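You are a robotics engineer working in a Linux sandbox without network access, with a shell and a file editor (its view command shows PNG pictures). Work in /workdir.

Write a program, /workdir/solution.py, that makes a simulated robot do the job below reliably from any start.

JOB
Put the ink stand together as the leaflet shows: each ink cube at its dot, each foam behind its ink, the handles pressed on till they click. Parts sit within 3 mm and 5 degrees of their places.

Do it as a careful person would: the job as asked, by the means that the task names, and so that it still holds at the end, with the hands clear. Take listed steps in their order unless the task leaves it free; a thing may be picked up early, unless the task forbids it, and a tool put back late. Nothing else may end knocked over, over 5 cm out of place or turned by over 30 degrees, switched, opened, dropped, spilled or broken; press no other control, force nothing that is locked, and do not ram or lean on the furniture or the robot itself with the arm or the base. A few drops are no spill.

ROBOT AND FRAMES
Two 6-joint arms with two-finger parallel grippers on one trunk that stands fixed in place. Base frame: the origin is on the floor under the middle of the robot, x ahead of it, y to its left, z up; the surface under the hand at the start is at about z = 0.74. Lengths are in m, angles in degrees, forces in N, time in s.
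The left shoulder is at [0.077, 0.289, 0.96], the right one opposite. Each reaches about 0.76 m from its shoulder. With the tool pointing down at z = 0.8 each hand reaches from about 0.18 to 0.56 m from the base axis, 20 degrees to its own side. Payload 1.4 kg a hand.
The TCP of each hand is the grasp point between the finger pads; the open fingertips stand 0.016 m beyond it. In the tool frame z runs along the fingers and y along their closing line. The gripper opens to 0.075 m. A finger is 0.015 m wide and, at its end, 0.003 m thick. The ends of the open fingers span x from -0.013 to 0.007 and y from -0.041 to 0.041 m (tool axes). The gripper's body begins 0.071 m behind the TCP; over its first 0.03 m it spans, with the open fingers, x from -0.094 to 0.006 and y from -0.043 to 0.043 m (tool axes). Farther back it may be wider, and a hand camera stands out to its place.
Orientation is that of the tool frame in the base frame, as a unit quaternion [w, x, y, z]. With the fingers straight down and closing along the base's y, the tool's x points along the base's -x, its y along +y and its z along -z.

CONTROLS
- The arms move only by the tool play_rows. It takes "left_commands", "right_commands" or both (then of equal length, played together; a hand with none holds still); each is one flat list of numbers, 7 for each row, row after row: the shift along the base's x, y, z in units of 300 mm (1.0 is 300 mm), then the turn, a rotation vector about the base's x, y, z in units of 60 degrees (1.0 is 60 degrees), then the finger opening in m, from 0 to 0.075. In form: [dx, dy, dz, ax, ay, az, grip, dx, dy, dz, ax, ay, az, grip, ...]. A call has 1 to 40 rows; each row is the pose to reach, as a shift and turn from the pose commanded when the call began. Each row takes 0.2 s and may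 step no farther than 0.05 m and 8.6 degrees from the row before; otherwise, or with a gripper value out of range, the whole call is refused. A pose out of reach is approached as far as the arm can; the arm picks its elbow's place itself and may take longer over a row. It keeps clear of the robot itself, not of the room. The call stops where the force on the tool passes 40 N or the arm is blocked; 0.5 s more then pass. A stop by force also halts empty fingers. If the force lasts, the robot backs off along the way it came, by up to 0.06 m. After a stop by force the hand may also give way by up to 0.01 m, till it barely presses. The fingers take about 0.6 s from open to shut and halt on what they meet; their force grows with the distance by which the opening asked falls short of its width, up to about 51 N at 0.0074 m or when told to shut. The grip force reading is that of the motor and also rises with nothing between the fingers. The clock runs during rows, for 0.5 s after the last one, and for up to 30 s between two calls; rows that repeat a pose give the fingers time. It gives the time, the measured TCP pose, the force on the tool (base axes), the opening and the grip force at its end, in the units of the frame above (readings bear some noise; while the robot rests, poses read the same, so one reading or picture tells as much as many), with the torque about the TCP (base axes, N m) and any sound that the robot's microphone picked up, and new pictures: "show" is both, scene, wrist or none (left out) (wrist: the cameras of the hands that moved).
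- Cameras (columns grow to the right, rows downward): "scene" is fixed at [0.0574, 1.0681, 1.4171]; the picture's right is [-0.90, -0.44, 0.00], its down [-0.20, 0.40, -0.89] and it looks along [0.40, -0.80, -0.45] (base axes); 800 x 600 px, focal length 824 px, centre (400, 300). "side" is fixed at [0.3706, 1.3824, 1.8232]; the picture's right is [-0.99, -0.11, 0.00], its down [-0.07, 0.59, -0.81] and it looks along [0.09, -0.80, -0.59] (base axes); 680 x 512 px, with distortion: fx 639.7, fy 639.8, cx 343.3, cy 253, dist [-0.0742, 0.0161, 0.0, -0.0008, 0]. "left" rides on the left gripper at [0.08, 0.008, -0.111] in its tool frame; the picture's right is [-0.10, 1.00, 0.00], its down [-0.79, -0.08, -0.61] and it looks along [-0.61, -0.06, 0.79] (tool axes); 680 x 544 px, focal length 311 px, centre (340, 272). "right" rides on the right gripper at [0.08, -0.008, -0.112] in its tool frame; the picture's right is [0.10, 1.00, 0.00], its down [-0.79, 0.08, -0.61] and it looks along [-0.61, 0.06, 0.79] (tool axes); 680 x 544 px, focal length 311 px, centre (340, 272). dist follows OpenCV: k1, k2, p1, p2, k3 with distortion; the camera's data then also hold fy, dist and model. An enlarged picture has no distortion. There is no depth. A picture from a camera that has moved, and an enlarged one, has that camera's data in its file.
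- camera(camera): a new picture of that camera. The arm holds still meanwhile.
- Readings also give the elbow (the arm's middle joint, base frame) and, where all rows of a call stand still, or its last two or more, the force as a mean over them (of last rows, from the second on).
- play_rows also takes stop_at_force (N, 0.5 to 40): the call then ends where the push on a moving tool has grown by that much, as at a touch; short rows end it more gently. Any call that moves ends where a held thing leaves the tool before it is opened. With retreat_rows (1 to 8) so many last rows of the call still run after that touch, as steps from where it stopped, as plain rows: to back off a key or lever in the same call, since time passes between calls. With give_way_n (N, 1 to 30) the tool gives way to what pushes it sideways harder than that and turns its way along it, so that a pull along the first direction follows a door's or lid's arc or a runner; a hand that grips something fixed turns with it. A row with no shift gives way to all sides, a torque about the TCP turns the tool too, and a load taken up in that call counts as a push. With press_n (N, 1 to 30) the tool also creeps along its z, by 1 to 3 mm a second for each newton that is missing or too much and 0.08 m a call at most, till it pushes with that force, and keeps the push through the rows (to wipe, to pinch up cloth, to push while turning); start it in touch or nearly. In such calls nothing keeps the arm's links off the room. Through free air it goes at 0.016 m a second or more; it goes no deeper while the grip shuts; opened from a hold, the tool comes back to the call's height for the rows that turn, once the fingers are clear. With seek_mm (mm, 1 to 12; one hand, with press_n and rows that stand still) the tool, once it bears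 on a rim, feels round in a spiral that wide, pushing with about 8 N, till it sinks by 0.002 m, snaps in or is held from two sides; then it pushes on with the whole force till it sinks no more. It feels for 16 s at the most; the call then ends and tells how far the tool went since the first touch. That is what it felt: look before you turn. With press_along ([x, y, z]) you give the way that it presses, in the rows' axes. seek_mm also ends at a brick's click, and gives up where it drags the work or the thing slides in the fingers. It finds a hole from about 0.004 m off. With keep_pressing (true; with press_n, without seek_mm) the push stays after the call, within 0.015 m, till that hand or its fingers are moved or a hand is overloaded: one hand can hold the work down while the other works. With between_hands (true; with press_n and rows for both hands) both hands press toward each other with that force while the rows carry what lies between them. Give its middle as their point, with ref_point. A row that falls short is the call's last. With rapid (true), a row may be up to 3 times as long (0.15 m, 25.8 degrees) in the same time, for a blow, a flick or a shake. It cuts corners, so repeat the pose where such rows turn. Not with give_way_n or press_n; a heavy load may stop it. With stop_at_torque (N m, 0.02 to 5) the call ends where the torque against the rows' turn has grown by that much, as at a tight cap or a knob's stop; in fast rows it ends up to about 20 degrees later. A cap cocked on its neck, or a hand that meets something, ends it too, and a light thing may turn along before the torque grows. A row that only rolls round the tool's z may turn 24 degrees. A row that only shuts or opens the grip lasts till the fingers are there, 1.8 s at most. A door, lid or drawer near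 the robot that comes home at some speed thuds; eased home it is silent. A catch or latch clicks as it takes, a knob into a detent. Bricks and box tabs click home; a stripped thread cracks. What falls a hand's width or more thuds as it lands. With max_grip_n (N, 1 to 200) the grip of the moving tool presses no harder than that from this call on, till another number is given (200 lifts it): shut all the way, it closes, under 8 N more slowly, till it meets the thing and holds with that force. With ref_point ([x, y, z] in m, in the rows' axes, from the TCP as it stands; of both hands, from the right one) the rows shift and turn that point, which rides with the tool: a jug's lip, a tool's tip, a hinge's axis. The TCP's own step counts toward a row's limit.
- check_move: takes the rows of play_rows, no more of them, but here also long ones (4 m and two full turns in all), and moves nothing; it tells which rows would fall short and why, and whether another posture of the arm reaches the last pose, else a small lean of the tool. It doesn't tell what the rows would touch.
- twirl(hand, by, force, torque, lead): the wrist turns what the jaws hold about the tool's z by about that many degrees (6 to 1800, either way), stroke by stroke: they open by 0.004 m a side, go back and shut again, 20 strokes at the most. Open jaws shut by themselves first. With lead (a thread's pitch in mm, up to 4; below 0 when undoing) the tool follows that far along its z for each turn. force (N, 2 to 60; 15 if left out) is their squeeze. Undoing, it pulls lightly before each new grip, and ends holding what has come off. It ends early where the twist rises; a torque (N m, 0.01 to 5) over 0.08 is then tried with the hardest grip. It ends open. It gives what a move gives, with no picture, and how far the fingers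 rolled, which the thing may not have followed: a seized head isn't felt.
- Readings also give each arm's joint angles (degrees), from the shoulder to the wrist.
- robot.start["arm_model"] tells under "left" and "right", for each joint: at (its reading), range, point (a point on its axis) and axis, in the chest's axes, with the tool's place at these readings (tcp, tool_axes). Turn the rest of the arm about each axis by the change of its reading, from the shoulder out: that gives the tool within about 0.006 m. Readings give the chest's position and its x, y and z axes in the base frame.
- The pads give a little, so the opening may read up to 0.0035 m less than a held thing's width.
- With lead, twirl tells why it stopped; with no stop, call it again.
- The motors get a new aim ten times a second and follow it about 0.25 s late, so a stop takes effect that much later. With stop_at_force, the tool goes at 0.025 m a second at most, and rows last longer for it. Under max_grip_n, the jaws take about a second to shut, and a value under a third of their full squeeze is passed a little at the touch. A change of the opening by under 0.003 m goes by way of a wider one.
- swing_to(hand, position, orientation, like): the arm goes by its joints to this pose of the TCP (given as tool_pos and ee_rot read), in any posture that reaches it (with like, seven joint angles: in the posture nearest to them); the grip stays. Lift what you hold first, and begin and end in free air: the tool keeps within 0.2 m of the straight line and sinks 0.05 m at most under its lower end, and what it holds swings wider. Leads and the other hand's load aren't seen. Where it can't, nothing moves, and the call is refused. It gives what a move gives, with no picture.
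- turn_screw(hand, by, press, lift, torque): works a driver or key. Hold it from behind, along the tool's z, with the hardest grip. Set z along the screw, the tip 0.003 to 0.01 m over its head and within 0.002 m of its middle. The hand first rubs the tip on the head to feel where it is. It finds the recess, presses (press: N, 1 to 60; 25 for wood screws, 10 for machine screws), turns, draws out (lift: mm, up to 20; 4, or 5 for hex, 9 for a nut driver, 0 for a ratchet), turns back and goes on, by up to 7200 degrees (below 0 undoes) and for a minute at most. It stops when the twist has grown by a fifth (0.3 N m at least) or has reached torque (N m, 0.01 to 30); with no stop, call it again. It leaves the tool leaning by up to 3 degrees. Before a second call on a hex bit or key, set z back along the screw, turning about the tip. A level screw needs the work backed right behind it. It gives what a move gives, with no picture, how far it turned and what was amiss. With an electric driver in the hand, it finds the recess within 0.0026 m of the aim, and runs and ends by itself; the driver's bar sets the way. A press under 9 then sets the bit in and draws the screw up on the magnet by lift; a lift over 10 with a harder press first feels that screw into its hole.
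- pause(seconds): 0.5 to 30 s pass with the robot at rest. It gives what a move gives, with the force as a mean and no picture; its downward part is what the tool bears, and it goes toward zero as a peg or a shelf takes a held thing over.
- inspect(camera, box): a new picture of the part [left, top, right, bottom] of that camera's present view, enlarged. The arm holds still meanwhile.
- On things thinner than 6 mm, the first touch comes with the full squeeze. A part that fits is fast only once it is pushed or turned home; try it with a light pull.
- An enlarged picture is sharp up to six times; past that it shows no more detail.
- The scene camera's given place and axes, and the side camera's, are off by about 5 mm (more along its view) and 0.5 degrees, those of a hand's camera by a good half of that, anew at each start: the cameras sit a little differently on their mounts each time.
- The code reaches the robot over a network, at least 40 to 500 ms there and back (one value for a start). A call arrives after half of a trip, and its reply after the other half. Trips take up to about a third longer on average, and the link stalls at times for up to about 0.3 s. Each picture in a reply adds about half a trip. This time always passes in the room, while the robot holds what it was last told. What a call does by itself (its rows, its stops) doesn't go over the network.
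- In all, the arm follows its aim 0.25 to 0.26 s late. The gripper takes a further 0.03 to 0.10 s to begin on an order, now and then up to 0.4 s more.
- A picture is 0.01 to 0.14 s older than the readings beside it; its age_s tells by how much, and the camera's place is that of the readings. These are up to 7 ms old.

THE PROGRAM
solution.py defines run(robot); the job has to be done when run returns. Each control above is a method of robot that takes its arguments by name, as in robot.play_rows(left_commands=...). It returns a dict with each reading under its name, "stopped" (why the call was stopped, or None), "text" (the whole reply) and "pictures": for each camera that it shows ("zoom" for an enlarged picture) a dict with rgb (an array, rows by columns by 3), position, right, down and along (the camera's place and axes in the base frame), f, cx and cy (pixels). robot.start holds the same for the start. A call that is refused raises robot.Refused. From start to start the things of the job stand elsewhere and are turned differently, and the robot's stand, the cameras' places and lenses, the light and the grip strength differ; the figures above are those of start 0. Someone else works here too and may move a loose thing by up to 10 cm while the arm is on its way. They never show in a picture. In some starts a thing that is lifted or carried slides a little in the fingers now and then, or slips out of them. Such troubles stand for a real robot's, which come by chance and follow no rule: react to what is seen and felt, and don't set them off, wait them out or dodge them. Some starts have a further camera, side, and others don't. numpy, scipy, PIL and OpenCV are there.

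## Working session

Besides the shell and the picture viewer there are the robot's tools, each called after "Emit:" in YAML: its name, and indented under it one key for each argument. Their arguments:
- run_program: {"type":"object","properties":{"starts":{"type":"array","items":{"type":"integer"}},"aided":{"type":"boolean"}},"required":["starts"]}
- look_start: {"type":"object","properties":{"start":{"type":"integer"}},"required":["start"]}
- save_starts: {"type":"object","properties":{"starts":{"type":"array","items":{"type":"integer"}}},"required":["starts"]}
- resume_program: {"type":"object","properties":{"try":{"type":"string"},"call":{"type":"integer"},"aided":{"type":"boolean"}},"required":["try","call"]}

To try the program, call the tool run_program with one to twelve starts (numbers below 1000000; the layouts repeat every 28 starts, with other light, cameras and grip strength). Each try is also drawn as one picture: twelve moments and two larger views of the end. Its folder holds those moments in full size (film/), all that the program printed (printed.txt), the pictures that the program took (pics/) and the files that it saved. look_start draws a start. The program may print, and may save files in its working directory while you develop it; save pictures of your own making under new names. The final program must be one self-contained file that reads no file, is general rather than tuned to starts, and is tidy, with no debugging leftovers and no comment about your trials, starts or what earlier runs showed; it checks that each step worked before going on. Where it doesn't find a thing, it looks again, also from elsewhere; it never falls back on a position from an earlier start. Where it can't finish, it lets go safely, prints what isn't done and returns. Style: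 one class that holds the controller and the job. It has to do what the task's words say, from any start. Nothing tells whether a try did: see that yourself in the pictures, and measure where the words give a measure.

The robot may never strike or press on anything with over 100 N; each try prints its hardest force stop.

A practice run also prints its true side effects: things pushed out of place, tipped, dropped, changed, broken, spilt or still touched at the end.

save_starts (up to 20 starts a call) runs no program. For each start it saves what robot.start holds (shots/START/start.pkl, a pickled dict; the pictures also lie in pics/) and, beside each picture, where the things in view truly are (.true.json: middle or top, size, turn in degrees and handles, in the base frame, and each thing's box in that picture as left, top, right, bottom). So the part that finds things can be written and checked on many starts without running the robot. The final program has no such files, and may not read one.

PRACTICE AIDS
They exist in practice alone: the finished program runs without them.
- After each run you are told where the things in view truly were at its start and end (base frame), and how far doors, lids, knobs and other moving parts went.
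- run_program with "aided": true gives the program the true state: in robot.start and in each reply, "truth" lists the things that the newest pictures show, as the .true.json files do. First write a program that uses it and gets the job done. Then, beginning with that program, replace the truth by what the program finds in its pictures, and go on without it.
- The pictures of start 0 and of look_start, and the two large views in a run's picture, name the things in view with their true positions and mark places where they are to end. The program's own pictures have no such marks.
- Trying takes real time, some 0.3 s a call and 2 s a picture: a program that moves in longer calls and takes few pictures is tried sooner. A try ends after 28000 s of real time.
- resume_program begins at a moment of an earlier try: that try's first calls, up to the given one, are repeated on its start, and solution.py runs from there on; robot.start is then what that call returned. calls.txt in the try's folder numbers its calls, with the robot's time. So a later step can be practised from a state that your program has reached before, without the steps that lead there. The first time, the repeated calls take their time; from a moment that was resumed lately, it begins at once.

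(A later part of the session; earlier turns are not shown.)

Emit:
run_program:
  starts: [27,28,29,30,31,32,33,34,35,36,37,38]
  aided: true

```text
start 27: the program ran to its end; ended at 594 s after 467 calls; force stops 0; side effects: none; picture: runs/024_start27/film.png
truly, at the start (base frame, m): beech upright middle [0.49, 0.195, 0.785], turned -90.0 degrees; beech upright middle [0.49, 0.275, 0.785], turned -90.0 degrees; well bar middle [0.605, 0.227, 0.765], turned -90.0 degrees; mint green ink cube middle [0.47, -0.248, 0.76], turned -90.0 degrees; mint green blending foam middle [0.535, -0.316, 0.756], turned -90.0 degrees; teal ink cube middle [0.47, -0.316, 0.76], turned -90.0 degrees; teal blending foam middle [0.526, -0.198, 0.756], turned -28.0 degrees; blue ink cube middle [0.47, -0.18, 0.76], turned -90.0 degrees; blue blending foam middle [0.535, -0.248, 0.756], turned -90.0 degrees; beech handle middle [0.6, -0.18, 0.78], turned -90.0 degrees; beech handle middle [0.6, -0.248, 0.78], turned -90.0 degrees; beech handle middle [0.6, -0.316, 0.78], turned -90.0 degrees; ink stand base middle [0.492, -0.005, 0.76], turned -90.0 degrees; ink project board middle [0.565, -0.005, 0.751], turned -90.0 degrees
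truly, at the end (base frame, m): beech upright middle [0.527, -0.107, 0.793], turned -89.0 degrees; beech upright middle [0.35, 0.012, 0.775], turned 89.0 degrees; well bar middle [0.605, 0.227, 0.765], turned -90.0 degrees; mint green ink cube middle [0.46, 0.055, 0.772], turned -91.0 degrees; mint green blending foam middle [0.535, -0.316, 0.756], turned -90.0 degrees; teal ink cube middle [0.46, -0.004, 0.772], turned -90.0 degrees; teal blending foam middle [0.526, -0.198, 0.756], turned -28.0 degrees; blue ink cube middle [0.46, -0.064, 0.772], turned -90.0 degrees; blue blending foam middle [0.535, -0.248, 0.756], turned -90.0 degrees; beech handle middle [0.6, -0.18, 0.78], turned -90.0 degrees; beech handle middle [0.6, -0.248, 0.78], turned -90.0 degrees; beech handle middle [0.6, -0.316, 0.78], turned -90.0 degrees; teal tea towel middle [0.507, 0.507, 0.749], its own corners [[0.405, 0.629, 0.741], [0.416, 0.385, 0.741], [0.596, 0.382, 0.742], [0.607, 0.627, 0.741]], 53% lying open; ink stand base middle [0.492, -0.005, 0.76], turned -90.0 degrees
Trying again: the upright doesn't show in the hand.
Trying again: the upright doesn't show in the hand.
Trying again: the upright doesn't show in the hand.
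Trying again: the upright doesn't show in the hand.
Trying again: the upright doesn't show in the hand.
Trying again: the upright doesn't show in the hand.
Trying again: the upright doesn't show in the hand.
Trying again: the upright doesn't show in the hand.
Trying again: the upright doesn't show in the hand.
Trying again: the upright doesn't show in the hand.
Trying again: the upright doesn't show in the hand.
Trying again: the upright doesn't show in the hand.
Trying again: the upright doesn't show in the hand.
Not finished: the upright couldn't be put in its place. Not in place: upright, bar, foam, foam, foam, handle, handle, handle.

start 28: the program ran to its end; ended at 500 s after 401 calls; force stops 0; side effects: none; picture: runs/024_start28/film.png
truly, at the start (base frame, m): beech upright middle [0.49, 0.245, 0.785], turned -90.0 degrees; beech upright middle [0.49, 0.325, 0.785], turned -90.0 degrees; well bar middle [0.605, 0.277, 0.765], turned -90.0 degrees; mint green ink cube middle [0.47, -0.198, 0.76], turned -90.0 degrees; mint green blending foam middle [0.535, -0.266, 0.756], turned -90.0 degrees; teal ink cube middle [0.47, -0.266, 0.76], turned -90.0 degrees; teal blending foam middle [0.535, -0.13, 0.756], turned -90.0 degrees; blue ink cube middle [0.488, -0.122, 0.76], turned -89.0 degrees; blue blending foam middle [0.535, -0.198, 0.756], turned -90.0 degrees; beech handle middle [0.6, -0.13, 0.78], turned -90.0 degrees; beech handle middle [0.6, -0.198, 0.78], turned -90.0 degrees; beech handle middle [0.603, -0.253, 0.78], turned 138.0 degrees; ink stand base middle [0.492, 0.045, 0.76], turned -90.0 degrees; ink project board middle [0.565, 0.045, 0.751], turned -90.0 degrees
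truly, at the end (base frame, m): beech upright middle [0.528, -0.057, 0.793], turned -90.0 degrees; beech upright middle [0.527, 0.147, 0.793], turned -90.0 degrees; well bar middle [0.528, 0.044, 0.822], turned -90.0 degrees; mint green ink cube middle [0.459, 0.106, 0.772], turned -90.0 degrees; mint green blending foam middle [0.529, 0.104, 0.83], turned -45.0 degrees; teal ink cube middle [0.459, 0.045, 0.772], turned -90.0 degrees; teal blending foam middle [0.529, 0.045, 0.83], turned -120.0 degrees; blue ink cube middle [0.459, -0.015, 0.772], turned -90.0 degrees; blue blending foam middle [0.528, -0.015, 0.83], turned -45.0 degrees; beech handle middle [0.529, 0.104, 0.87], turned -90.0 degrees; beech handle middle [0.529, 0.045, 0.87], turned -59.0 degrees; beech handle middle [0.528, -0.015, 0.87], turned 153.0 degrees; teal tea towel middle [0.507, 0.557, 0.749], its own corners [[0.405, 0.679, 0.741], [0.416, 0.435, 0.741], [0.596, 0.432, 0.742], [0.607, 0.677, 0.741]], 53% lying open; ink stand base middle [0.492, 0.045, 0.76], turned -90.0 degrees
The ink stand is together.

start 29: the program ran to its end; ended at 476 s after 382 calls; force stops 0; side effects: none; picture: runs/024_start29/film.png
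truly, at the start (base frame, m): beech upright middle [0.49, 0.245, 0.785], turned -90.0 degrees; beech upright middle [0.49, 0.325, 0.785], turned -90.0 degrees; well bar middle [0.605, 0.277, 0.765], turned -90.0 degrees; mint green ink cube middle [0.47, -0.198, 0.76], turned -90.0 degrees; mint green blending foam middle [0.535, -0.266, 0.756], turned -90.0 degrees; teal ink cube middle [0.476, -0.257, 0.76], turned -17.0 degrees; teal blending foam middle [0.535, -0.13, 0.756], turned -90.0 degrees; blue ink cube middle [0.47, -0.13, 0.76], turned -90.0 degrees; blue blending foam middle [0.535, -0.198, 0.756], turned -90.0 degrees; beech handle middle [0.6, -0.13, 0.78], turned -90.0 degrees; beech handle middle [0.589, -0.183, 0.78], turned -127.0 degrees; beech handle middle [0.6, -0.266, 0.78], turned -90.0 degrees; ink stand base middle [0.492, 0.045, 0.76], turned -90.0 degrees; ink project board middle [0.565, 0.045, 0.751], turned -90.0 degrees
truly, at the end (base frame, m): beech upright middle [0.527, -0.057, 0.793], turned -90.0 degrees; beech upright middle [0.527, 0.147, 0.793], turned -90.0 degrees; well bar middle [0.527, 0.045, 0.822], turned -90.0 degrees; mint green ink cube middle [0.459, 0.105, 0.772], turned -90.0 degrees; mint green blending foam middle [0.528, 0.106, 0.83], turned -45.0 degrees; teal ink cube middle [0.46, 0.046, 0.772], turned 0.0 degrees; teal blending foam middle [0.528, 0.046, 0.83], turned -75.0 degrees; blue ink cube middle [0.46, -0.014, 0.772], turned -90.0 degrees; blue blending foam middle [0.527, -0.014, 0.83], turned -75.0 degrees; beech handle middle [0.528, 0.106, 0.87], turned -45.0 degrees; beech handle middle [0.528, 0.046, 0.87], turned -112.0 degrees; beech handle middle [0.527, -0.014, 0.87], turned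 -75.0 degrees; teal tea towel middle [0.507, 0.557, 0.749], its own corners [[0.405, 0.679, 0.741], [0.416, 0.435, 0.741], [0.596, 0.432, 0.742], [0.607, 0.677, 0.741]], 53% lying open; ink stand base middle [0.492, 0.045, 0.76], turned -90.0 degrees
The ink stand is together.

start 30: the program ran to its end; ended at 651 s after 393 calls; force stops 0; side effects: none; picture: runs/024_start30/film.png
truly, at the start (base frame, m): beech upright middle [0.49, 0.245, 0.785], turned -90.0 degrees; beech upright middle [0.49, 0.325, 0.785], turned -90.0 degrees; well bar middle [0.605, 0.277, 0.765], turned -90.0 degrees; mint green ink cube middle [0.47, -0.198, 0.76], turned -90.0 degrees; mint green blending foam middle [0.535, -0.266, 0.756], turned -90.0 degrees; teal ink cube middle [0.47, -0.266, 0.76], turned -90.0 degrees; teal blending foam middle [0.535, -0.13, 0.756], turned -90.0 degrees; blue ink cube middle [0.47, -0.13, 0.76], turned -90.0 degrees; blue blending foam middle [0.535, -0.198, 0.756], turned -90.0 degrees; beech handle middle [0.611, -0.145, 0.78], turned 79.0 degrees; beech handle middle [0.6, -0.198, 0.78], turned -90.0 degrees; beech handle middle [0.592, -0.251, 0.78], turned -1.0 degrees; ink stand base middle [0.492, 0.045, 0.76], turned -90.0 degrees; ink project board middle [0.565, 0.045, 0.751], turned -90.0 degrees
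truly, at the end (base frame, m): beech upright middle [0.527, -0.057, 0.793], turned -90.0 degrees; beech upright middle [0.527, 0.147, 0.793], turned -90.0 degrees; well bar middle [0.527, 0.045, 0.822], turned -90.0 degrees; mint green ink cube middle [0.46, 0.106, 0.772], turned -90.0 degrees; mint green blending foam middle [0.527, 0.105, 0.83], turned -59.0 degrees; teal ink cube middle [0.459, 0.044, 0.772], turned -90.0 degrees; teal blending foam middle [0.529, 0.046, 0.83], turned -102.0 degrees; blue ink cube middle [0.46, -0.014, 0.772], turned -90.0 degrees; blue blending foam middle [0.526, -0.014, 0.83], turned -93.0 degrees; beech handle middle [0.527, 0.105, 0.87], turned 123.0 degrees; beech handle middle [0.529, 0.046, 0.87], turned -60.0 degrees; beech handle middle [0.526, -0.014, 0.87], turned -1.0 degrees; teal tea towel middle [0.507, 0.557, 0.749], its own corners [[0.405, 0.679, 0.741], [0.416, 0.435, 0.741], [0.596, 0.432, 0.742], [0.607, 0.677, 0.741]], 53% lying open; ink stand base middle [0.492, 0.045, 0.76], turned -90.0 degrees
The ink stand is together.

start 31: the program ran to its end; ended at 500 s after 398 calls; force stops 0; side effects: none; picture: runs/024_start31/film.png
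truly, at the start (base frame, m): beech upright middle [0.49, 0.245, 0.785], turned -90.0 degrees; beech upright middle [0.49, 0.325, 0.785], turned -90.0 degrees; well bar middle [0.605, 0.277, 0.765], turned -90.0 degrees; mint green ink cube middle [0.47, -0.198, 0.76], turned -90.0 degrees; mint green blending foam middle [0.535, -0.266, 0.756], turned -90.0 degrees; teal ink cube middle [0.483, -0.267, 0.76], turned 167.0 degrees; teal blending foam middle [0.535, -0.13, 0.756], turned -90.0 degrees; blue ink cube middle [0.47, -0.13, 0.76], turned -90.0 degrees; blue blending foam middle [0.535, -0.198, 0.756], turned -90.0 degrees; beech handle middle [0.59, -0.116, 0.78], turned 134.0 degrees; beech handle middle [0.6, -0.198, 0.78], turned -90.0 degrees; beech handle middle [0.6, -0.266, 0.78], turned -90.0 degrees; ink stand base middle [0.492, 0.045, 0.76], turned -90.0 degrees; ink project board middle [0.565, 0.045, 0.751], turned -90.0 degrees
truly, at the end (base frame, m): beech upright middle [0.527, -0.057, 0.793], turned -90.0 degrees; beech upright middle [0.527, 0.147, 0.793], turned -90.0 degrees; well bar middle [0.527, 0.045, 0.822], turned -90.0 degrees; mint green ink cube middle [0.46, 0.105, 0.772], turned -90.0 degrees; mint green blending foam middle [0.528, 0.107, 0.83], turned -60.0 degrees; teal ink cube middle [0.46, 0.046, 0.772], turned 180.0 degrees; teal blending foam middle [0.526, 0.047, 0.83], turned -58.0 degrees; blue ink cube middle [0.46, -0.015, 0.772], turned -89.0 degrees; blue blending foam middle [0.527, -0.014, 0.83], turned -91.0 degrees; beech handle middle [0.528, 0.107, 0.87], turned 164.0 degrees; beech handle middle [0.526, 0.047, 0.87], turned -75.0 degrees; beech handle middle [0.527, -0.014, 0.87], turned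 -60.0 degrees; teal tea towel middle [0.507, 0.557, 0.749], its own corners [[0.405, 0.679, 0.741], [0.416, 0.435, 0.741], [0.596, 0.432, 0.742], [0.607, 0.677, 0.741]], 53% lying open; ink stand base middle [0.492, 0.045, 0.76], turned -90.0 degrees; ink project board middle [0.565, 0.045, 0.751], turned -90.0 degrees
The ink stand is together.

start 32: the program ran to its end; ended at 533 s after 388 calls; force stops 0; side effects: none; picture: runs/024_start32/film.png
truly, at the start (base frame, m): beech upright middle [0.49, 0.245, 0.785], turned -90.0 degrees; beech upright middle [0.49, 0.325, 0.785], turned -90.0 degrees; well bar middle [0.605, 0.277, 0.765], turned -90.0 degrees; mint green ink cube middle [0.482, -0.193, 0.76], turned -118.0 degrees; mint green blending foam middle [0.535, -0.266, 0.756], turned -90.0 degrees; teal ink cube middle [0.47, -0.266, 0.76], turned -90.0 degrees; teal blending foam middle [0.553, -0.148, 0.756], turned 5.0 degrees; blue ink cube middle [0.47, -0.13, 0.76], turned -90.0 degrees; blue blending foam middle [0.535, -0.198, 0.756], turned -90.0 degrees; beech handle middle [0.6, -0.13, 0.78], turned -90.0 degrees; beech handle middle [0.593, -0.209, 0.78], turned -36.0 degrees; beech handle middle [0.6, -0.266, 0.78], turned -90.0 degrees; ink stand base middle [0.492, 0.045, 0.76], turned -90.0 degrees; ink project board middle [0.565, 0.045, 0.751], turned -90.0 degrees
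truly, at the end (base frame, m): beech upright middle [0.527, -0.057, 0.793], turned -89.0 degrees; beech upright middle [0.527, 0.147, 0.793], turned -90.0 degrees; well bar middle [0.527, 0.045, 0.822], turned -90.0 degrees; mint green ink cube middle [0.459, 0.105, 0.772], turned -90.0 degrees; mint green blending foam middle [0.526, 0.106, 0.83], turned -58.0 degrees; teal ink cube middle [0.461, 0.045, 0.772], turned -89.0 degrees; teal blending foam middle [0.527, 0.046, 0.83], turned 41.0 degrees; blue ink cube middle [0.46, -0.014, 0.772], turned -90.0 degrees; blue blending foam middle [0.528, -0.014, 0.83], turned -82.0 degrees; beech handle middle [0.527, 0.106, 0.87], turned -45.0 degrees; beech handle middle [0.527, 0.046, 0.87], turned -21.0 degrees; beech handle middle [0.528, -0.014, 0.87], turned -59.0 degrees; teal tea towel middle [0.507, 0.557, 0.749], its own corners [[0.405, 0.679, 0.741], [0.416, 0.435, 0.741], [0.596, 0.432, 0.742], [0.607, 0.677, 0.741]], 53% lying open; ink stand base middle [0.492, 0.045, 0.76], turned -90.0 degrees
The ink stand is together.

start 33: the program ran to its end; ended at 671 s after 491 calls; force stops 0; side effects: none; picture: runs/024_start33/film.png
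truly, at the start (base frame, m): beech upright middle [0.49, 0.295, 0.785], turned -90.0 degrees; beech upright middle [0.49, 0.375, 0.785], turned -90.0 degrees; well bar middle [0.605, 0.327, 0.765], turned -90.0 degrees; mint green ink cube middle [0.483, -0.161, 0.76], turned -72.0 degrees; mint green blending foam middle [0.535, -0.216, 0.756], turned -90.0 degrees; teal ink cube middle [0.47, -0.216, 0.76], turned -90.0 degrees; teal blending foam middle [0.535, -0.08, 0.756], turned -90.0 degrees; blue ink cube middle [0.47, -0.08, 0.76], turned -90.0 degrees; blue blending foam middle [0.535, -0.148, 0.756], turned -90.0 degrees; beech handle middle [0.6, -0.08, 0.78], turned -90.0 degrees; beech handle middle [0.6, -0.148, 0.78], turned -90.0 degrees; beech handle middle [0.6, -0.216, 0.78], turned -90.0 degrees; ink stand base middle [0.492, 0.095, 0.76], turned -90.0 degrees; ink project board middle [0.565, 0.095, 0.751], turned -90.0 degrees
truly, at the end (base frame, m): beech upright middle [0.528, -0.007, 0.793], turned -90.0 degrees; beech upright middle [0.528, 0.197, 0.793], turned -90.0 degrees; well bar middle [0.527, 0.095, 0.822], turned -90.0 degrees; mint green ink cube middle [0.46, 0.156, 0.772], turned -90.0 degrees; mint green blending foam middle [0.527, 0.155, 0.83], turned -90.0 degrees; teal ink cube middle [0.46, 0.096, 0.772], turned 180.0 degrees; teal blending foam middle [0.528, 0.096, 0.83], turned -105.0 degrees; blue ink cube middle [0.46, 0.035, 0.772], turned -90.0 degrees; blue blending foam middle [0.527, 0.036, 0.83], turned -48.0 degrees; beech handle middle [0.527, 0.155, 0.87], turned -91.0 degrees; beech handle middle [0.528, 0.096, 0.87], turned -45.0 degrees; beech handle middle [0.527, 0.036, 0.87], turned -75.0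 degrees; ink stand base middle [0.492, 0.095, 0.76], turned -90.0 degrees; teal tea towel middle [0.507, 0.607, 0.749], its own corners [[0.405, 0.729, 0.741], [0.416, 0.485, 0.741], [0.596, 0.482, 0.742], [0.607, 0.727, 0.741]], 53% lying open; ink project board middle [0.565, 0.095, 0.751], turned -90.0 degrees
The ink stand is together.

start 34: the program ran to its end; ended at 585 s after 398 calls; force stops 0; side effects: none; picture: runs/024_start34/film.png
truly, at the start (base frame, m): beech upright middle [0.49, 0.245, 0.785], turned -90.0 degrees; beech upright middle [0.49, 0.325, 0.785], turned -90.0 degrees; well bar middle [0.605, 0.277, 0.765], turned -90.0 degrees; mint green ink cube middle [0.47, -0.198, 0.76], turned -90.0 degrees; mint green blending foam middle [0.55, -0.273, 0.756], turned -163.0 degrees; teal ink cube middle [0.47, -0.266, 0.76], turned -90.0 degrees; teal blending foam middle [0.535, -0.13, 0.756], turned -90.0 degrees; blue ink cube middle [0.47, -0.13, 0.76], turned -90.0 degrees; blue blending foam middle [0.535, -0.198, 0.756], turned -90.0 degrees; beech handle middle [0.6, -0.13, 0.78], turned -90.0 degrees; beech handle middle [0.6, -0.181, 0.78], turned -27.0 degrees; beech handle middle [0.6, -0.266, 0.78], turned -90.0 degrees; ink stand base middle [0.492, 0.045, 0.76], turned -90.0 degrees; ink project board middle [0.565, 0.045, 0.751], turned -90.0 degrees
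truly, at the end (base frame, m): beech upright middle [0.527, -0.057, 0.793], turned -90.0 degrees; beech upright middle [0.527, 0.147, 0.793], turned -90.0 degrees; well bar middle [0.527, 0.046, 0.822], turned -90.0 degrees; mint green ink cube middle [0.46, 0.105, 0.772], turned -90.0 degrees; mint green blending foam middle [0.528, 0.107, 0.83], turned -133.0 degrees; teal ink cube middle [0.46, 0.045, 0.772], turned -89.0 degrees; teal blending foam middle [0.529, 0.046, 0.83], turned -104.0 degrees; blue ink cube middle [0.46, -0.016, 0.772], turned -90.0 degrees; blue blending foam middle [0.527, -0.013, 0.83], turned -90.0 degrees; beech handle middle [0.528, 0.107, 0.87], turned -45.0 degrees; beech handle middle [0.529, 0.046, 0.87], turned 4.0 degrees; beech handle middle [0.527, -0.013, 0.87], turned -91.0 degrees; teal tea towel middle [0.507, 0.557, 0.749], its own corners [[0.405, 0.679, 0.741], [0.416, 0.435, 0.741], [0.596, 0.432, 0.742], [0.607, 0.677, 0.741]], 53% lying open; ink stand base middle [0.492, 0.045, 0.76], turned -90.0 degrees
Trying again: the foam isn't where it was.
The ink stand is together.

start 35: the program ran to its end; ended at 659 s after 525 calls; force stops 0; side effects: none; picture: runs/024_start35/film.png
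truly, at the start (base frame, m): beech upright middle [0.49, 0.245, 0.785], turned -90.0 degrees; beech upright middle [0.49, 0.325, 0.785], turned -90.0 degrees; well bar middle [0.605, 0.277, 0.765], turned -90.0 degrees; mint green ink cube middle [0.483, -0.19, 0.76], turned -62.0 degrees; mint green blending foam middle [0.535, -0.266, 0.756], turned -90.0 degrees; teal ink cube middle [0.47, -0.266, 0.76], turned -90.0 degrees; teal blending foam middle [0.535, -0.13, 0.756], turned -90.0 degrees; blue ink cube middle [0.47, -0.13, 0.76], turned -90.0 degrees; blue blending foam middle [0.535, -0.198, 0.756], turned -90.0 degrees; beech handle middle [0.6, -0.13, 0.78], turned -90.0 degrees; beech handle middle [0.6, -0.198, 0.78], turned -90.0 degrees; beech handle middle [0.6, -0.266, 0.78], turned -90.0 degrees; ink stand base middle [0.492, 0.045, 0.76], turned -90.0 degrees; ink project board middle [0.565, 0.045, 0.751], turned -90.0 degrees
truly, at the end (base frame, m): beech upright middle [0.528, -0.057, 0.793], turned -90.0 degrees; beech upright middle [0.527, 0.147, 0.793], turned -90.0 degrees; well bar middle [0.528, 0.045, 0.822], turned -90.0 degrees; mint green ink cube middle [0.459, 0.106, 0.772], turned -90.0 degrees; mint green blending foam middle [0.529, 0.106, 0.83], turned -90.0 degrees; teal ink cube middle [0.46, 0.045, 0.772], turned -89.0 degrees; teal blending foam middle [0.529, 0.046, 0.83], turned -77.0 degrees; blue ink cube middle [0.46, -0.015, 0.772], turned -89.0 degrees; blue blending foam middle [0.529, -0.015, 0.83], turned -45.0 degrees; beech handle middle [0.529, 0.106, 0.87], turned -90.0 degrees; beech handle middle [0.529, 0.046, 0.87], turned -60.0 degrees; beech handle middle [0.529, -0.015, 0.87], turned -75.0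 degrees; teal tea towel middle [0.507, 0.557, 0.749], its own corners [[0.405, 0.679, 0.741], [0.416, 0.435, 0.741], [0.596, 0.432, 0.742], [0.607, 0.677, 0.741]], 53% lying open; ink stand base middle [0.492, 0.045, 0.76], turned -90.0 degrees
The ink stand is together.

start 36: the program ran to its end; ended at 606 s after 433 calls; force stops 0; side effects: none; picture: runs/024_start36/film.png
truly, at the start (base frame, m): beech upright middle [0.49, 0.195, 0.785], turned -90.0 degrees; beech upright middle [0.49, 0.275, 0.785], turned -90.0 degrees; well bar middle [0.605, 0.227, 0.765], turned -90.0 degrees; mint green ink cube middle [0.47, -0.248, 0.76], turned -90.0 degrees; mint green blending foam middle [0.535, -0.316, 0.756], turned -90.0 degrees; teal ink cube middle [0.451, -0.317, 0.76], turned -163.0 degrees; teal blending foam middle [0.535, -0.18, 0.756], turned -90.0 degrees; blue ink cube middle [0.465, -0.164, 0.76], turned -2.0 degrees; blue blending foam middle [0.535, -0.248, 0.756], turned -90.0 degrees; beech handle middle [0.591, -0.181, 0.78], turned 52.0 degrees; beech handle middle [0.6, -0.248, 0.78], turned -90.0 degrees; beech handle middle [0.6, -0.316, 0.78], turned -90.0 degrees; ink stand base middle [0.492, -0.005, 0.76], turned -90.0 degrees; ink project board middle [0.565, -0.005, 0.751], turned -90.0 degrees
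truly, at the end (base frame, m): beech upright middle [0.528, -0.107, 0.793], turned -90.0 degrees; beech upright middle [0.527, 0.097, 0.793], turned -90.0 degrees; well bar middle [0.527, -0.004, 0.822], turned -90.0 degrees; mint green ink cube middle [0.461, 0.054, 0.772], turned -90.0 degrees; mint green blending foam middle [0.526, 0.057, 0.83], turned -34.0 degrees; teal ink cube middle [0.459, -0.005, 0.772], turned -180.0 degrees; teal blending foam middle [0.528, -0.005, 0.83], turned -75.0 degrees; blue ink cube middle [0.461, -0.065, 0.772], turned -89.0 degrees; blue blending foam middle [0.529, -0.065, 0.83], turned -88.0 degrees; beech handle middle [0.526, 0.057, 0.87], turned 82.0 degrees; beech handle middle [0.528, -0.005, 0.87], turned -74.0 degrees; beech handle middle [0.529, -0.065, 0.87], turned -60.0 degrees; teal tea towel middle [0.506, 0.507, 0.749], its own corners [[0.404, 0.629, 0.741], [0.416, 0.385, 0.741], [0.596, 0.383, 0.742], [0.606, 0.628, 0.741]], 53% lying open; ink stand base middle [0.492, -0.005, 0.76], turned -90.0 degrees
The ink stand is together.

start 37: the program ran to its end; ended at 656 s after 419 calls; force stops 0; side effects: none; picture: runs/024_start37/film.png
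truly, at the start (base frame, m): beech upright middle [0.49, 0.245, 0.785], turned -90.0 degrees; beech upright middle [0.49, 0.325, 0.785], turned -90.0 degrees; well bar middle [0.605, 0.277, 0.765], turned -90.0 degrees; mint green ink cube middle [0.47, -0.198, 0.76], turned -90.0 degrees; mint green blending foam middle [0.535, -0.266, 0.756], turned -90.0 degrees; teal ink cube middle [0.454, -0.283, 0.76], turned 175.0 degrees; teal blending foam middle [0.535, -0.13, 0.756], turned -90.0 degrees; blue ink cube middle [0.47, -0.13, 0.76], turned -90.0 degrees; blue blending foam middle [0.535, -0.198, 0.756], turned -90.0 degrees; beech handle middle [0.6, -0.13, 0.78], turned -90.0 degrees; beech handle middle [0.6, -0.198, 0.78], turned -90.0 degrees; beech handle middle [0.6, -0.266, 0.78], turned -90.0 degrees; ink stand base middle [0.492, 0.045, 0.76], turned -90.0 degrees; ink project board middle [0.565, 0.045, 0.751], turned -90.0 degrees
truly, at the end (base frame, m): beech upright middle [0.527, -0.057, 0.793], turned -90.0 degrees; beech upright middle [0.527, 0.147, 0.793], turned -90.0 degrees; well bar middle [0.527, 0.045, 0.822], turned -90.0 degrees; mint green ink cube middle [0.46, 0.105, 0.772], turned -90.0 degrees; mint green blending foam middle [0.527, 0.105, 0.83], turned -59.0 degrees; teal ink cube middle [0.461, 0.046, 0.772], turned -179.0 degrees; teal blending foam middle [0.526, 0.046, 0.83], turned -122.0 degrees; blue ink cube middle [0.46, -0.016, 0.772], turned -90.0 degrees; blue blending foam middle [0.527, -0.014, 0.83], turned -95.0 degrees; beech handle middle [0.527, 0.105, 0.87], turned -45.0 degrees; beech handle middle [0.526, 0.046, 0.87], turned -75.0 degrees; beech handle middle [0.527, -0.014, 0.87], turned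 -60.0 degrees; teal tea towel middle [0.507, 0.557, 0.749], its own corners [[0.405, 0.679, 0.741], [0.416, 0.435, 0.741], [0.596, 0.432, 0.742], [0.607, 0.677, 0.741]], 53% lying open; ink stand base middle [0.492, 0.045, 0.76], turned -90.0 degrees
The ink stand is together.

start 38: the program ran to its end; ended at 1167 s after 817 calls; force stops 0; side effects: none; picture: runs/024_start38/film.png
truly, at the start (base frame, m): beech upright middle [0.49, 0.295, 0.785], turned -90.0 degrees; beech upright middle [0.49, 0.375, 0.785], turned -90.0 degrees; well bar middle [0.605, 0.327, 0.765], turned -90.0 degrees; mint green ink cube middle [0.47, -0.148, 0.76], turned -90.0 degrees; mint green blending foam middle [0.523, -0.231, 0.756], turned -47.0 degrees; teal ink cube middle [0.47, -0.216, 0.76], turned -90.0 degrees; teal blending foam middle [0.535, -0.08, 0.756], turned -90.0 degrees; blue ink cube middle [0.47, -0.08, 0.76], turned -90.0 degrees; blue blending foam middle [0.537, -0.13, 0.756], turned -173.0 degrees; beech handle middle [0.6, -0.08, 0.78], turned -90.0 degrees; beech handle middle [0.6, -0.148, 0.78], turned -90.0 degrees; beech handle middle [0.6, -0.216, 0.78], turned -90.0 degrees; ink stand base middle [0.492, 0.095, 0.76], turned -90.0 degrees; ink project board middle [0.565, 0.095, 0.751], turned -90.0 degrees
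truly, at the end (base frame, m): beech upright middle [0.527, -0.006, 0.793], turned -90.0 degrees; beech upright middle [0.527, 0.197, 0.793], turned -90.0 degrees; well bar middle [0.527, 0.096, 0.822], turned -90.0 degrees; mint green ink cube middle [0.461, 0.156, 0.772], turned 0.0 degrees; mint green blending foam middle [0.526, 0.156, 0.83], turned 43.0 degrees; teal ink cube middle [0.46, 0.095, 0.772], turned -90.0 degrees; teal blending foam middle [0.527, 0.097, 0.83], turned -105.0 degrees; blue ink cube middle [0.46, 0.035, 0.772], turned -89.0 degrees; blue blending foam middle [0.526, 0.036, 0.83], turned -171.0 degrees; beech handle middle [0.526, 0.156, 0.87], turned -120.0 degrees; beech handle middle [0.527, 0.097, 0.87], turned -60.0 degrees; beech handle middle [0.526, 0.036, 0.87], turned -60.0 degrees; ink stand base middle [0.492, 0.095, 0.76], turned -90.0 degrees; teal tea towel middle [0.507, 0.607, 0.749], its own corners [[0.405, 0.729, 0.741], [0.416, 0.485, 0.741], [0.596, 0.482, 0.742], [0.607, 0.727, 0.741]], 53% lying open; ink project board middle [0.565, 0.095, 0.751], turned -90.0 degrees
Trying again: the cube doesn't show in the hand.
Trying again: the cube doesn't show in the hand.
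Trying again: the cube doesn't show in the hand.
Trying again: the cube doesn't show in the hand.
Trying again: the cube doesn't show in the hand.
Trying again: the cube doesn't show in the hand.
Trying again: the cube doesn't show in the hand.
Trying again: the upright doesn't show in the hand.
Trying again: the upright doesn't show in the hand.
Trying again: the upright doesn't show in the hand.
Trying again: the upright doesn't show in the hand.
Trying again: the upright doesn't show in the hand.
Trying again: the bar doesn't show in the hand.
The ink stand is together.
```

```bash
cd /workdir/runs; grep -E "^calib" 024_start*/log.txt | cut -c1-100; echo; grep -E "^look|held|truth|TROUBLE|PLAN" 024_start27/log.txt | awk '/PLAN upright/{f=1} f' | head -n 60 | cut -c1-170
```

```text
024_start27/log.txt:calib right True [2.6 1.5 -3.2 | 0.0 -0.1 -0.0]
024_start27/log.txt:calib left False [0.0 0.0 0.0 | 0.0 0.0 0.0]
024_start28/log.txt:calib right True [3.2 0.2 -2.9 | -0.1 -0.0 0.0]
024_start28/log.txt:calib left True [-3.0 1.1 1.4 | 0.1 0.0 -0.0]
024_start29/log.txt:calib right True [1.0 0.4 0.8 | 0.1 -0.0 -0.1]
024_start29/log.txt:calib left True [0.8 -1.5 -0.4 | 0.0 0.0 -0.0]
024_start30/log.txt:calib right True [0.4 0.9 -0.7 | -0.0 0.0 0.0]
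024_start30/log.txt:calib left True [3.8 -0.8 -0.4 | 0.0 -0.0 -0.0]
024_start31/log.txt:calib right True [-1.0 1.1 2.4 | 0.1 -0.0 -0.0]
024_start31/log.txt:calib left True [4.6 1.4 0.2 | 0.0 0.0 -0.0]
024_start32/log.txt:calib right True [0.1 -1.9 5.2 | 0.0 -0.0 -0.0]
024_start32/log.txt:calib left True [-2.1 -1.3 1.8 | -0.0 -0.0 0.0]
024_start33/log.txt:calib right True [1.8 3.7 -1.1 | 0.0 -0.1 -0.0]
024_start33/log.txt:calib left True [6.3 -1.2 -5.2 | 0.0 -0.0 -0.0]
024_start34/log.txt:calib right True [4.8 -2.6 -6.0 | 0.0 -0.0 -0.0]
024_start34/log.txt:calib left True [3.0 1.0 -2.6 | -0.1 -0.0 0.1]
024_start35/log.txt:calib right True [0.4 -0.6 -3.1 | -0.0 -0.0 0.0]
024_start35/log.txt:calib left True [-1.2 -0.2 -2.4 | 0.0 -0.0 0.0]
024_start36/log.txt:calib right True [3.0 1.0 1.9 | 0.0 -0.1 -0.0]
024_start36/log.txt:calib left True [5.9 2.4 -5.0 | 0.0 -0.0 0.0]
024_start37/log.txt:calib right True [-2.3 0.8 -0.2 | 0.1 -0.1 -0.1]
024_start37/log.txt:calib left True [-0.3 -0.2 -3.2 | -0.0 -0.0 0.0]
024_start38/log.txt:calib right True [-0.3 0.2 -1.7 | 0.0 -0.1 -0.0]
024_start38/log.txt:calib left False [0.0 0.0 0.0 | 0.0 0.0 0.0]
024_start38/log.txt:calib left True [6.3 -3.0 -4.8 | 0.0 -0.0 0.0]

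PLAN upright left cost 0.00 yaw -0 lean 0 -> yaw -0 lean -0 w 12 STAGE (488.0 178.8 751.0 | -0.3 -0.0 -0.0)
look24 #102 l cpu=0.5 surprise [2.2 0.2 2.0 | -0.5 -0.2 0.3] boa1.00/60 bas0.81/195 sto0.90/176 cub0.78/32 cub0.94/46 upr0.78/195 upr0.78/74 bar0.91/111
     truth upright est-true [-0.3  0.3  0.5] tilt 0 0.0
look25 #105 l cpu=0.3 surprise [-0.3 -0.6 0.2 | -0.1 0.1 -0.1] boa1.00/50 bas0.86/161 sto0.91/140 cub1.00/54 upr0.79/88 upr0.74/89 bar0.83/79
     truth upright est-true [-0.1  0.2  0.5] tilt 0 0.0
look26 #112 l cpu=0.7 surprise [0.2 -0.4 -0.3 | 0.1 -0.0 -0.0] boa1.00/53 bas0.88/178 sto0.94/206 cub1.00/52 upr0.21/136 upr0.81/84 bar0.84/97
     held upright [0.0 0.0 0.0 | 0.0 -0.0 -0.0] (486.2 182.7 770.6 | -0.3 0.5 0.4) look26
     truth upright est-true [0.2 4.6 0.1] tilt 1 0.7
 * TROUBLE the upright doesn't show in the hand
look27 #117 l cpu=0.6 surprise [-1.4 2.0 -0.1 | 0.5 -0.1 -0.0] boa0.81/58 bas0.73/78 sto0.88/91 upr0.24/130 upr0.57/8 bar0.94/63 foa0.99/17 foa0.98/11 foa0.93/18 han0.92/
     held upright [-0.0 0.0 0.0 | -0.0 0.0 -0.0] (349.9 2.1 757.5 | -0.4 -0.5 0.1) look27
     truth upright est-true [ 0.1  4.  -0. ] tilt 1 0.6
 * TROUBLE the upright doesn't show in the hand
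look28 #124 l cpu=0.4 surprise [0.0 -0.6 -0.6 | -0.1 0.0 -0.1] boa0.97/60 bas0.81/83 sto0.91/96 cub0.84/12 upr0.82/189 upr0.53/19 bar0.97/73 foa0.93/18 foa0.94/10 foa0.89
     truth upright est-true [-0.1  0.5 -0.5] tilt 0 0.0
PLAN upright right cost 0.36 yaw -1 lean 15 -> yaw -0 lean 15 w 12  (349.5 -2.5 740.0 | -1.2 -0.0 0.0)
look29 #128 r cpu=0.4 surprise [1.0 0.1 0.1 | -0.0 -0.0 -0.0] boa0.75/78 bas0.82/153 sto0.90/95 cub0.74/19 cub0.85/19 upr0.83/190 upr0.77/50 bar0.91/73 foa0.94/10 foa0.95
     truth upright est-true [ 0.1  0.4 -0.5] tilt 0 0.0
look30 #131 r cpu=0.3 surprise [0.3 0.1 -0.1 | 0.0 0.1 -0.1] boa0.80/54 bas0.78/95 sto0.92/104 cub0.78/19 upr0.77/85 upr0.69/57 bar0.90/56 foa0.92/18 foa0.90/19 han0.90/3
     truth upright est-true [ 0.3  0.4 -0.5] tilt 0 0.0
look31 #138 r cpu=0.6 surprise [-0.4 -0.2 -0.2 | -0.1 -0.0 0.0] boa0.69/71 bas0.77/171 sto0.90/106 cub0.89/48 cub1.00/11 upr0.91/136 upr0.75/56 bar0.91/58 foa0.98/9 foa0.
     held upright [-0.5 -0.0 0.2 | 0.0 -0.6 1.0] (347.9 -4.7 761.9 | -2.4 -0.2 -0.3) look31
     truth upright est-true [ 0.4 -0.6  0.4] tilt 0 0.4
look32 #141 r cpu=0.6 surprise [0.2 -0.4 0.4 | 0.1 0.0 -0.0] boa1.00/49 bas0.94/214 sto0.65/12 cub0.99/58 cub1.00/58 cub1.00/10 upr0.93/126 bar0.82/93 foa0.79/13 foa0.83/
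     held upright [0.1 -0.1 -0.2 | 0.1 -0.0 0.0] (521.1 -123.6 789.5 | -0.6 -0.0 -0.1) look32
     truth upright est-true [ 0.6 -0.   0. ] tilt 1 0.2
look33 #144 r cpu=0.7 surprise [-0.3 0.4 -0.2 | -0.1 0.1 0.0] boa1.00/47 bas0.91/218 sto0.62/12 cub0.99/62 cub0.98/60 upr0.90/132 bar0.86/90 foa0.85/10 foa0.83/26 foa0.78
     held upright [0.1 -0.1 -0.1 | 0.1 0.0 -0.0] (522.3 -123.3 779.5 | -0.6 -0.0 -0.2) look33
     truth upright est-true [ 0.7 -0.6  0. ] tilt 1 0.2
look34 #151 r cpu=0.7 surprise [0.1 -0.2 0.2 | 0.0 0.0 -0.0] boa1.00/38 bas0.90/170 cub0.99/65 cub1.00/56 upr0.87/125 bar0.83/83 foa0.81/28 foa0.78/29 han0.91/90 han0.91/
     held upright [-0.1 -0.0 0.0 | 0.0 -0.1 -0.1] (523.0 -124.1 759.4 | -0.4 -0.2 -0.2) look34
     truth upright est-true [ 0.2 -0.4 -0.1] tilt 0 0.3
look35 #156 r cpu=0.4 surprise [-0.2 0.3 -0.1 | 0.0 -0.0 0.1] boa1.00/51 bas0.95/190 sto0.64/12 cub0.95/56 cub0.99/57 cub1.00/17 upr0.91/187 bar0.85/95 foa0.68/17 foa0.86
     truth upright est-true [-0.2 -0.1  0.5] tilt 0 0.0
PLAN upright left cost 0.36 yaw -0 lean 15 -> yaw -0 lean 15 w 12  (488.7 258.9 751.0 | -0.3 -0.0 -0.0)
look36 #160 l cpu=0.4 surprise [-0.8 -0.3 0.6 | -0.1 0.1 0.0] boa0.92/50 bas0.89/93 sto0.87/235 upr0.87/187 bar0.83/153
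     truth upright est-true [-0.1  0.   0.5] tilt 0 0.0
look37 #163 l cpu=0.3 surprise [-0.4 -0.4 0.3 | 0.0 0.0 -0.0] boa0.90/48 bas0.92/75 sto0.94/163 upr0.82/85 bar0.77/104
     truth upright est-true [ 0.1 -0.   0.5] tilt 0 0.0
look38 #170 l cpu=0.6 surprise [0.1 -0.2 -0.7 | 0.1 0.1 -0.1] boa0.93/61 bas0.92/78 sto0.91/223 upr0.29/136 bar0.72/179
     held upright [0.0 0.0 -0.0 | -0.0 -0.0 0.0] (483.6 262.1 771.8 | -0.4 0.9 0.2) look38
     truth upright est-true [ 1.3  3.8 -0.7] tilt 2 0.9
 * TROUBLE the upright doesn't show in the hand
look39 #175 l cpu=0.7 surprise [-0.6 0.7 -0.4 | -0.1 0.1 0.0] boa0.71/66 bas0.77/120 sto0.85/110 cub0.53/12 upr0.24/127 bar0.91/90 foa0.97/18 foa0.95/17 foa0.90/17 han0.8
     held upright [0.0 -0.0 0.0 | -0.0 -0.0 -0.0] (351.5 -0.8 756.4 | -0.4 -0.1 -0.2) look39
     truth upright est-true [ 1.2  4.2 -1. ] tilt 1 0.2
 * TROUBLE the upright doesn't show in the hand
look40 #182 l cpu=0.6 surprise [-0.1 -0.0 -0.4 | 0.1 -0.0 0.0] boa0.79/77 bas0.79/122 sto0.90/119 cub0.47/8 cub0.87/14 upr0.77/146 bar0.87/101 foa1.00/17 foa0.98/17 foa0.
     truth upright est-true [ 0.3 -0.1 -0.5] tilt 0 0.0
PLAN upright left cost 0.36 yaw -0 lean 15 -> yaw -0 lean 15 w 12  (347.6 -1.9 740.0 | -0.1 0.0 0.0)
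look41 #185 l cpu=0.4 surprise [0.2 0.2 -0.1 | -0.0 0.0 0.0] boa0.75/80 bas0.81/143 sto0.85/118 cub0.83/22 upr0.83/193 bar0.88/105 foa1.00/17 foa0.99/16 foa0.96/16 han0.5
     truth upright est-true [ 0.2 -0.2 -0.5] tilt 0 0.0
look42 #188 l cpu=0.3 surprise [0.2 0.1 0.4 | -0.1 0.0 0.0] boa0.81/58 bas0.80/98 sto0.88/105 cub0.83/23 upr0.81/86 bar0.91/89 foa0.95/18 foa0.90/17 foa0.94/17 han0.81/19
     truth upright est-true [ 0.3  0.1 -0.5] tilt 0 0.0
look43 #195 l cpu=0.7 surprise [-0.1 0.1 -0.4 | 0.0 0.0 0.1] boa0.62/74 bas0.78/172 sto0.88/116 cub0.71/22 cub1.00/8 upr0.23/137 bar0.93/84 foa0.98/18 foa0.95/17 foa0.96/
     held upright [0.0 -0.0 0.0 | 0.0 -0.0 0.0] (344.7 0.9 761.5 | -0.1 0.7 0.8) look43
     truth upright est-true [ 0.8  4.3 -0. ] tilt 1 1.0
 * TROUBLE the upright doesn't show in the hand
look44 #200 l cpu=0.6 surprise [-0.8 -1.3 0.6 | -0.0 -0.0 -0.2] boa0.70/67 bas0.84/126 sto0.86/113 cub0.38/11 upr0.25/127 bar0.92/92 foa0.95/18 foa0.94/17 foa0.92/17 han0
     held upright [-0.0 -0.0 0.0 | 0.0 -0.0 0.0] (350.3 -3.6 758.5 | -0.6 -0.4 -0.2) look44
```

```bash
cd /workdir/runs; grep -E "^look|held|truth|TROUBLE|PLAN" 024_start38/log.txt | head -n 50 | cut -c1-170
```

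```text
look1 #6 r cpu=1.8 surprise [4.2 -2.1 -4.0 | -2.3 3.9 2.9] boa0.99/91 bas0.84/303 sto0.30/63
look2 #11 l cpu=0.3 surprise [-4.3 7.1 5.3 | -0.1 -1.1 0.3] boa0.96/81 bas0.91/304 sto0.75/138 bar0.80/166 foa0.70/17 han0.81/26
look3 #14 r cpu=0.4 surprise [0.8 1.2 0.2 | 0.6 0.1 -0.3] boa1.00/60 bas0.91/94 cub0.82/13 foa0.93/23 foa0.78/20 foa0.79/20 han0.57/31 han0.62/30
PLAN cube right cost 0.36 yaw 0 lean 15 -> yaw 0 lean 15 w 32  (473.9 -70.6 749.0 | 0.2 0.0 -0.0)
look4 #17 r cpu=0.3 surprise [4.0 0.0 -0.4 | -0.1 -0.0 -0.1] boa0.56/52 bas0.83/171 cub0.81/177 cub0.83/77 cub0.89/89 bar0.79/39 foa0.86/23 foa0.86/72 foa0.58/11 han0.77/
     truth cube est-true [ 0.1 -0.1  0. ] tilt 0 0.0
look5 #20 r cpu=0.3 surprise [0.0 0.0 0.6 | -0.0 -0.1 0.0] boa0.55/47 bas0.80/156 cub0.78/68 cub0.79/70 cub0.88/71 bar0.72/35 foa0.90/23 foa0.76/21 han0.77/19 han0.86/22
     truth cube est-true [ 0.  -0.4  0. ] tilt 0 0.0
look6 #27 r cpu=0.6 surprise [-0.3 0.4 -0.4 | 0.1 0.1 0.1] boa0.57/51 bas0.84/184 cub0.84/135 cub0.85/75 cub0.89/99 bar0.78/36 foa0.86/22 foa0.98/55 foa0.78/18 han0.79/45
     held cube [0.3 0.1 -0.7 | 0.3 1.1 -0.2] (469.3 -72.3 768.3 | 0.1 2.0 -0.7) look6
     truth cube est-true [-0.2  0.3  0.3] tilt 1 2.1
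look7 #30 r cpu=0.6 surprise [2.8 -1.5 0.5 | -0.5 -0.1 0.0] boa0.74/54 bas0.85/401 sto0.69/22 cub0.88/135 cub0.79/34 bar0.79/122 foa0.75/21 foa0.76/22 han0.72/20 han0.85/
     held cube [-0.1 0.1 0.1 | -0.1 -0.5 0.1] (466.7 42.3 787.6 | 0.2 -0.4 -0.4) look7
     truth cube est-true [-0.4 -0.2  0.6] tilt 1 0.6
look8 #33 r cpu=0.6 surprise [0.7 -0.4 0.5 | -0.1 0.1 -0.1] boa0.76/51 bas0.86/394 sto0.61/25 cub0.86/135 cub0.65/26 bar0.78/118 foa0.75/21 foa0.76/23 han0.77/17 han0.85/
     held cube [-0.1 0.0 0.1 | -0.0 0.1 0.0] (466.2 44.5 782.2 | 0.2 -0.3 0.1) look8
     truth cube est-true [ 0.  -0.2  0.2] tilt 1 0.3
look9 #38 r cpu=0.6 surprise [-0.3 0.7 0.6 | 0.1 -0.1 -0.1] boa0.64/47 bas0.85/374 sto0.66/15 cub0.83/111 cub0.76/16 bar0.77/103 foa0.76/22 foa0.76/24 han0.74/10 han0.86/
     held cube [0.1 -0.1 -0.2 | 0.2 -0.1 -0.2] (464.0 45.1 764.9 | 0.3 -0.4 -0.1) look9
     truth cube est-true [-0.1 -0.5 -0.1] tilt 1 0.4
look10 #43 r cpu=0.4 surprise [-0.3 0.3 -1.2 | -0.1 0.1 0.1] boa0.75/53 bas0.87/378 sto0.69/26 cub0.80/143 cub0.81/36 bar0.78/114 foa0.77/21 foa0.76/22 han0.86/40 han0.80
     truth cube est-true [ 0.3 -0.   0. ] tilt 0 0.0
PLAN cube right cost 1.09 yaw -1 lean 25 -> yaw 0 lean 25 w 32  (474.6 -206.6 749.0 | -0.8 0.0 0.0)
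look11 #46 r cpu=0.5 surprise [0.6 1.8 -0.6 | 0.2 0.1 0.1] boa0.78/62 bas0.83/62 cub0.77/159 cub0.94/89 foa0.96/54 foa0.79/21 foa0.76/29 han0.78/15 han0.86/31
     truth cube est-true [ 0.1 -0.3  0. ] tilt 0 0.0
look12 #49 r cpu=0.3 surprise [0.5 -0.5 0.3 | -0.0 0.0 0.0] boa0.76/53 bas0.79/60 cub0.62/61 cub0.85/67 foa0.94/13 foa0.78/22 foa0.86/10 han0.74/10 han0.84/27
     truth cube est-true [ 0.2 -0.5  0. ] tilt 0 0.0
look13 #56 r cpu=0.6 surprise [0.0 -0.3 -0.5 | -0.1 -0.0 0.0] boa0.89/61 bas0.77/61 cub0.78/133 cub0.95/91 foa0.77/21 foa0.83/50 han0.84/26 han0.85/87
     held cube [-0.1 0.1 0.3 | -0.1 0.9 -0.0] (472.2 -207.9 770.1 | 0.2 1.6 -0.0) look13
     truth cube est-true [ 0.5 -0.5  0.1] tilt 1 1.6
look14 #59 r cpu=0.6 surprise [-1.2 -0.6 -0.7 | 0.1 0.1 0.0] boa0.80/61 bas0.76/446 sto0.90/58 cub0.85/80 cub0.85/135 upr0.60/43 bar0.78/128 foa0.75/23 foa0.69/16 han0.85
     held cube [0.8 0.0 2.4 | -0.0 -1.5 -0.1] (464.2 103.4 787.1 | 0.3 -1.6 0.3) look14
     truth cube est-true [ 0.2 -0.1  0.1] tilt 2 1.6
look15 #62 r cpu=0.6 surprise [-0.6 0.4 0.5 | -0.0 0.0 0.0] boa0.73/59 bas0.79/438 sto0.90/59 cub0.91/77 cub0.83/136 upr0.64/44 bar0.77/127 foa0.77/23 foa0.67/14 han0.84/
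     held cube [0.3 -0.1 -0.4 | 0.1 0.1 -0.2] (463.3 106.2 780.1 | 0.6 -0.3 -0.2) look15
     truth cube est-true [-0.3  0.   0.1] tilt 1 0.4
look16 #68 r cpu=0.6 surprise [-0.9 0.2 -0.0 | -0.0 -0.1 0.1] boa0.80/61 bas0.80/414 sto0.86/51 cub0.80/79 cub0.80/106 upr0.70/36 bar0.77/112 foa0.77/24 foa0.67/12 han0.8
     held cube [-0.6 -0.1 0.3 | 0.3 -1.3 -0.2] (463.7 104.5 761.7 | 0.3 -1.6 -0.1) look16
     truth cube est-true [-0.1  0.4  0.7] tilt 1 1.6
look17 #73 r cpu=0.5 surprise [0.5 -0.2 -0.8 | -0.0 0.0 -0.0] boa0.78/60 bas0.80/415 sto0.87/55 cub0.86/80 cub0.80/138 upr0.52/42 bar0.70/105 foa0.78/23 foa0.68/15 han0.8
     truth cube est-true [0.6 0.3 0. ] tilt 0 0.0
PLAN cube right cost 0.00 yaw 1 lean 0 -> yaw 0 lean -0 w 32 STAGE (475.1 -138.6 749.0 | 0.6 -0.0 0.0)
look18 #76 r cpu=0.4 surprise [-0.1 0.8 -0.2 | -0.2 -0.1 0.2] boa0.86/51 bas0.80/114 cub0.93/17 cub0.91/176 foa0.71/16 foa0.72/41
     truth cube est-true [ 0.  -0.3 -0. ] tilt 0 0.0
look19 #79 r cpu=0.3 surprise [-0.7 -1.1 -1.0 | -0.0 0.1 -0.0] boa0.85/46 bas0.82/90 cub0.84/70 foa0.77/13 foa0.73/18
     truth cube est-true [ 0.1 -0.4 -0. ] tilt 0 0.0
look20 #85 r cpu=0.7 surprise [0.8 0.7 -0.2 | 0.1 -0.1 0.1] boa0.83/48 bas0.82/103 cub0.64/9 cub0.99/136 foa0.73/27 foa0.86/13 foa0.86/44
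     held cube [-0.2 0.2 0.7 | 0.1 0.8 0.2] (472.9 -138.6 768.0 | 0.3 1.1 -0.1) look20
     truth cube est-true [-0.5  0.  -0. ] tilt 0 1.1
look21 #88 r cpu=0.6 surprise [1.6 -1.1 1.1 | -0.0 -0.1 -0.1] boa0.86/51 bas0.67/102 sto0.76/30 cub0.97/137 upr1.00/8 bar0.75/66 foa0.94/22
```

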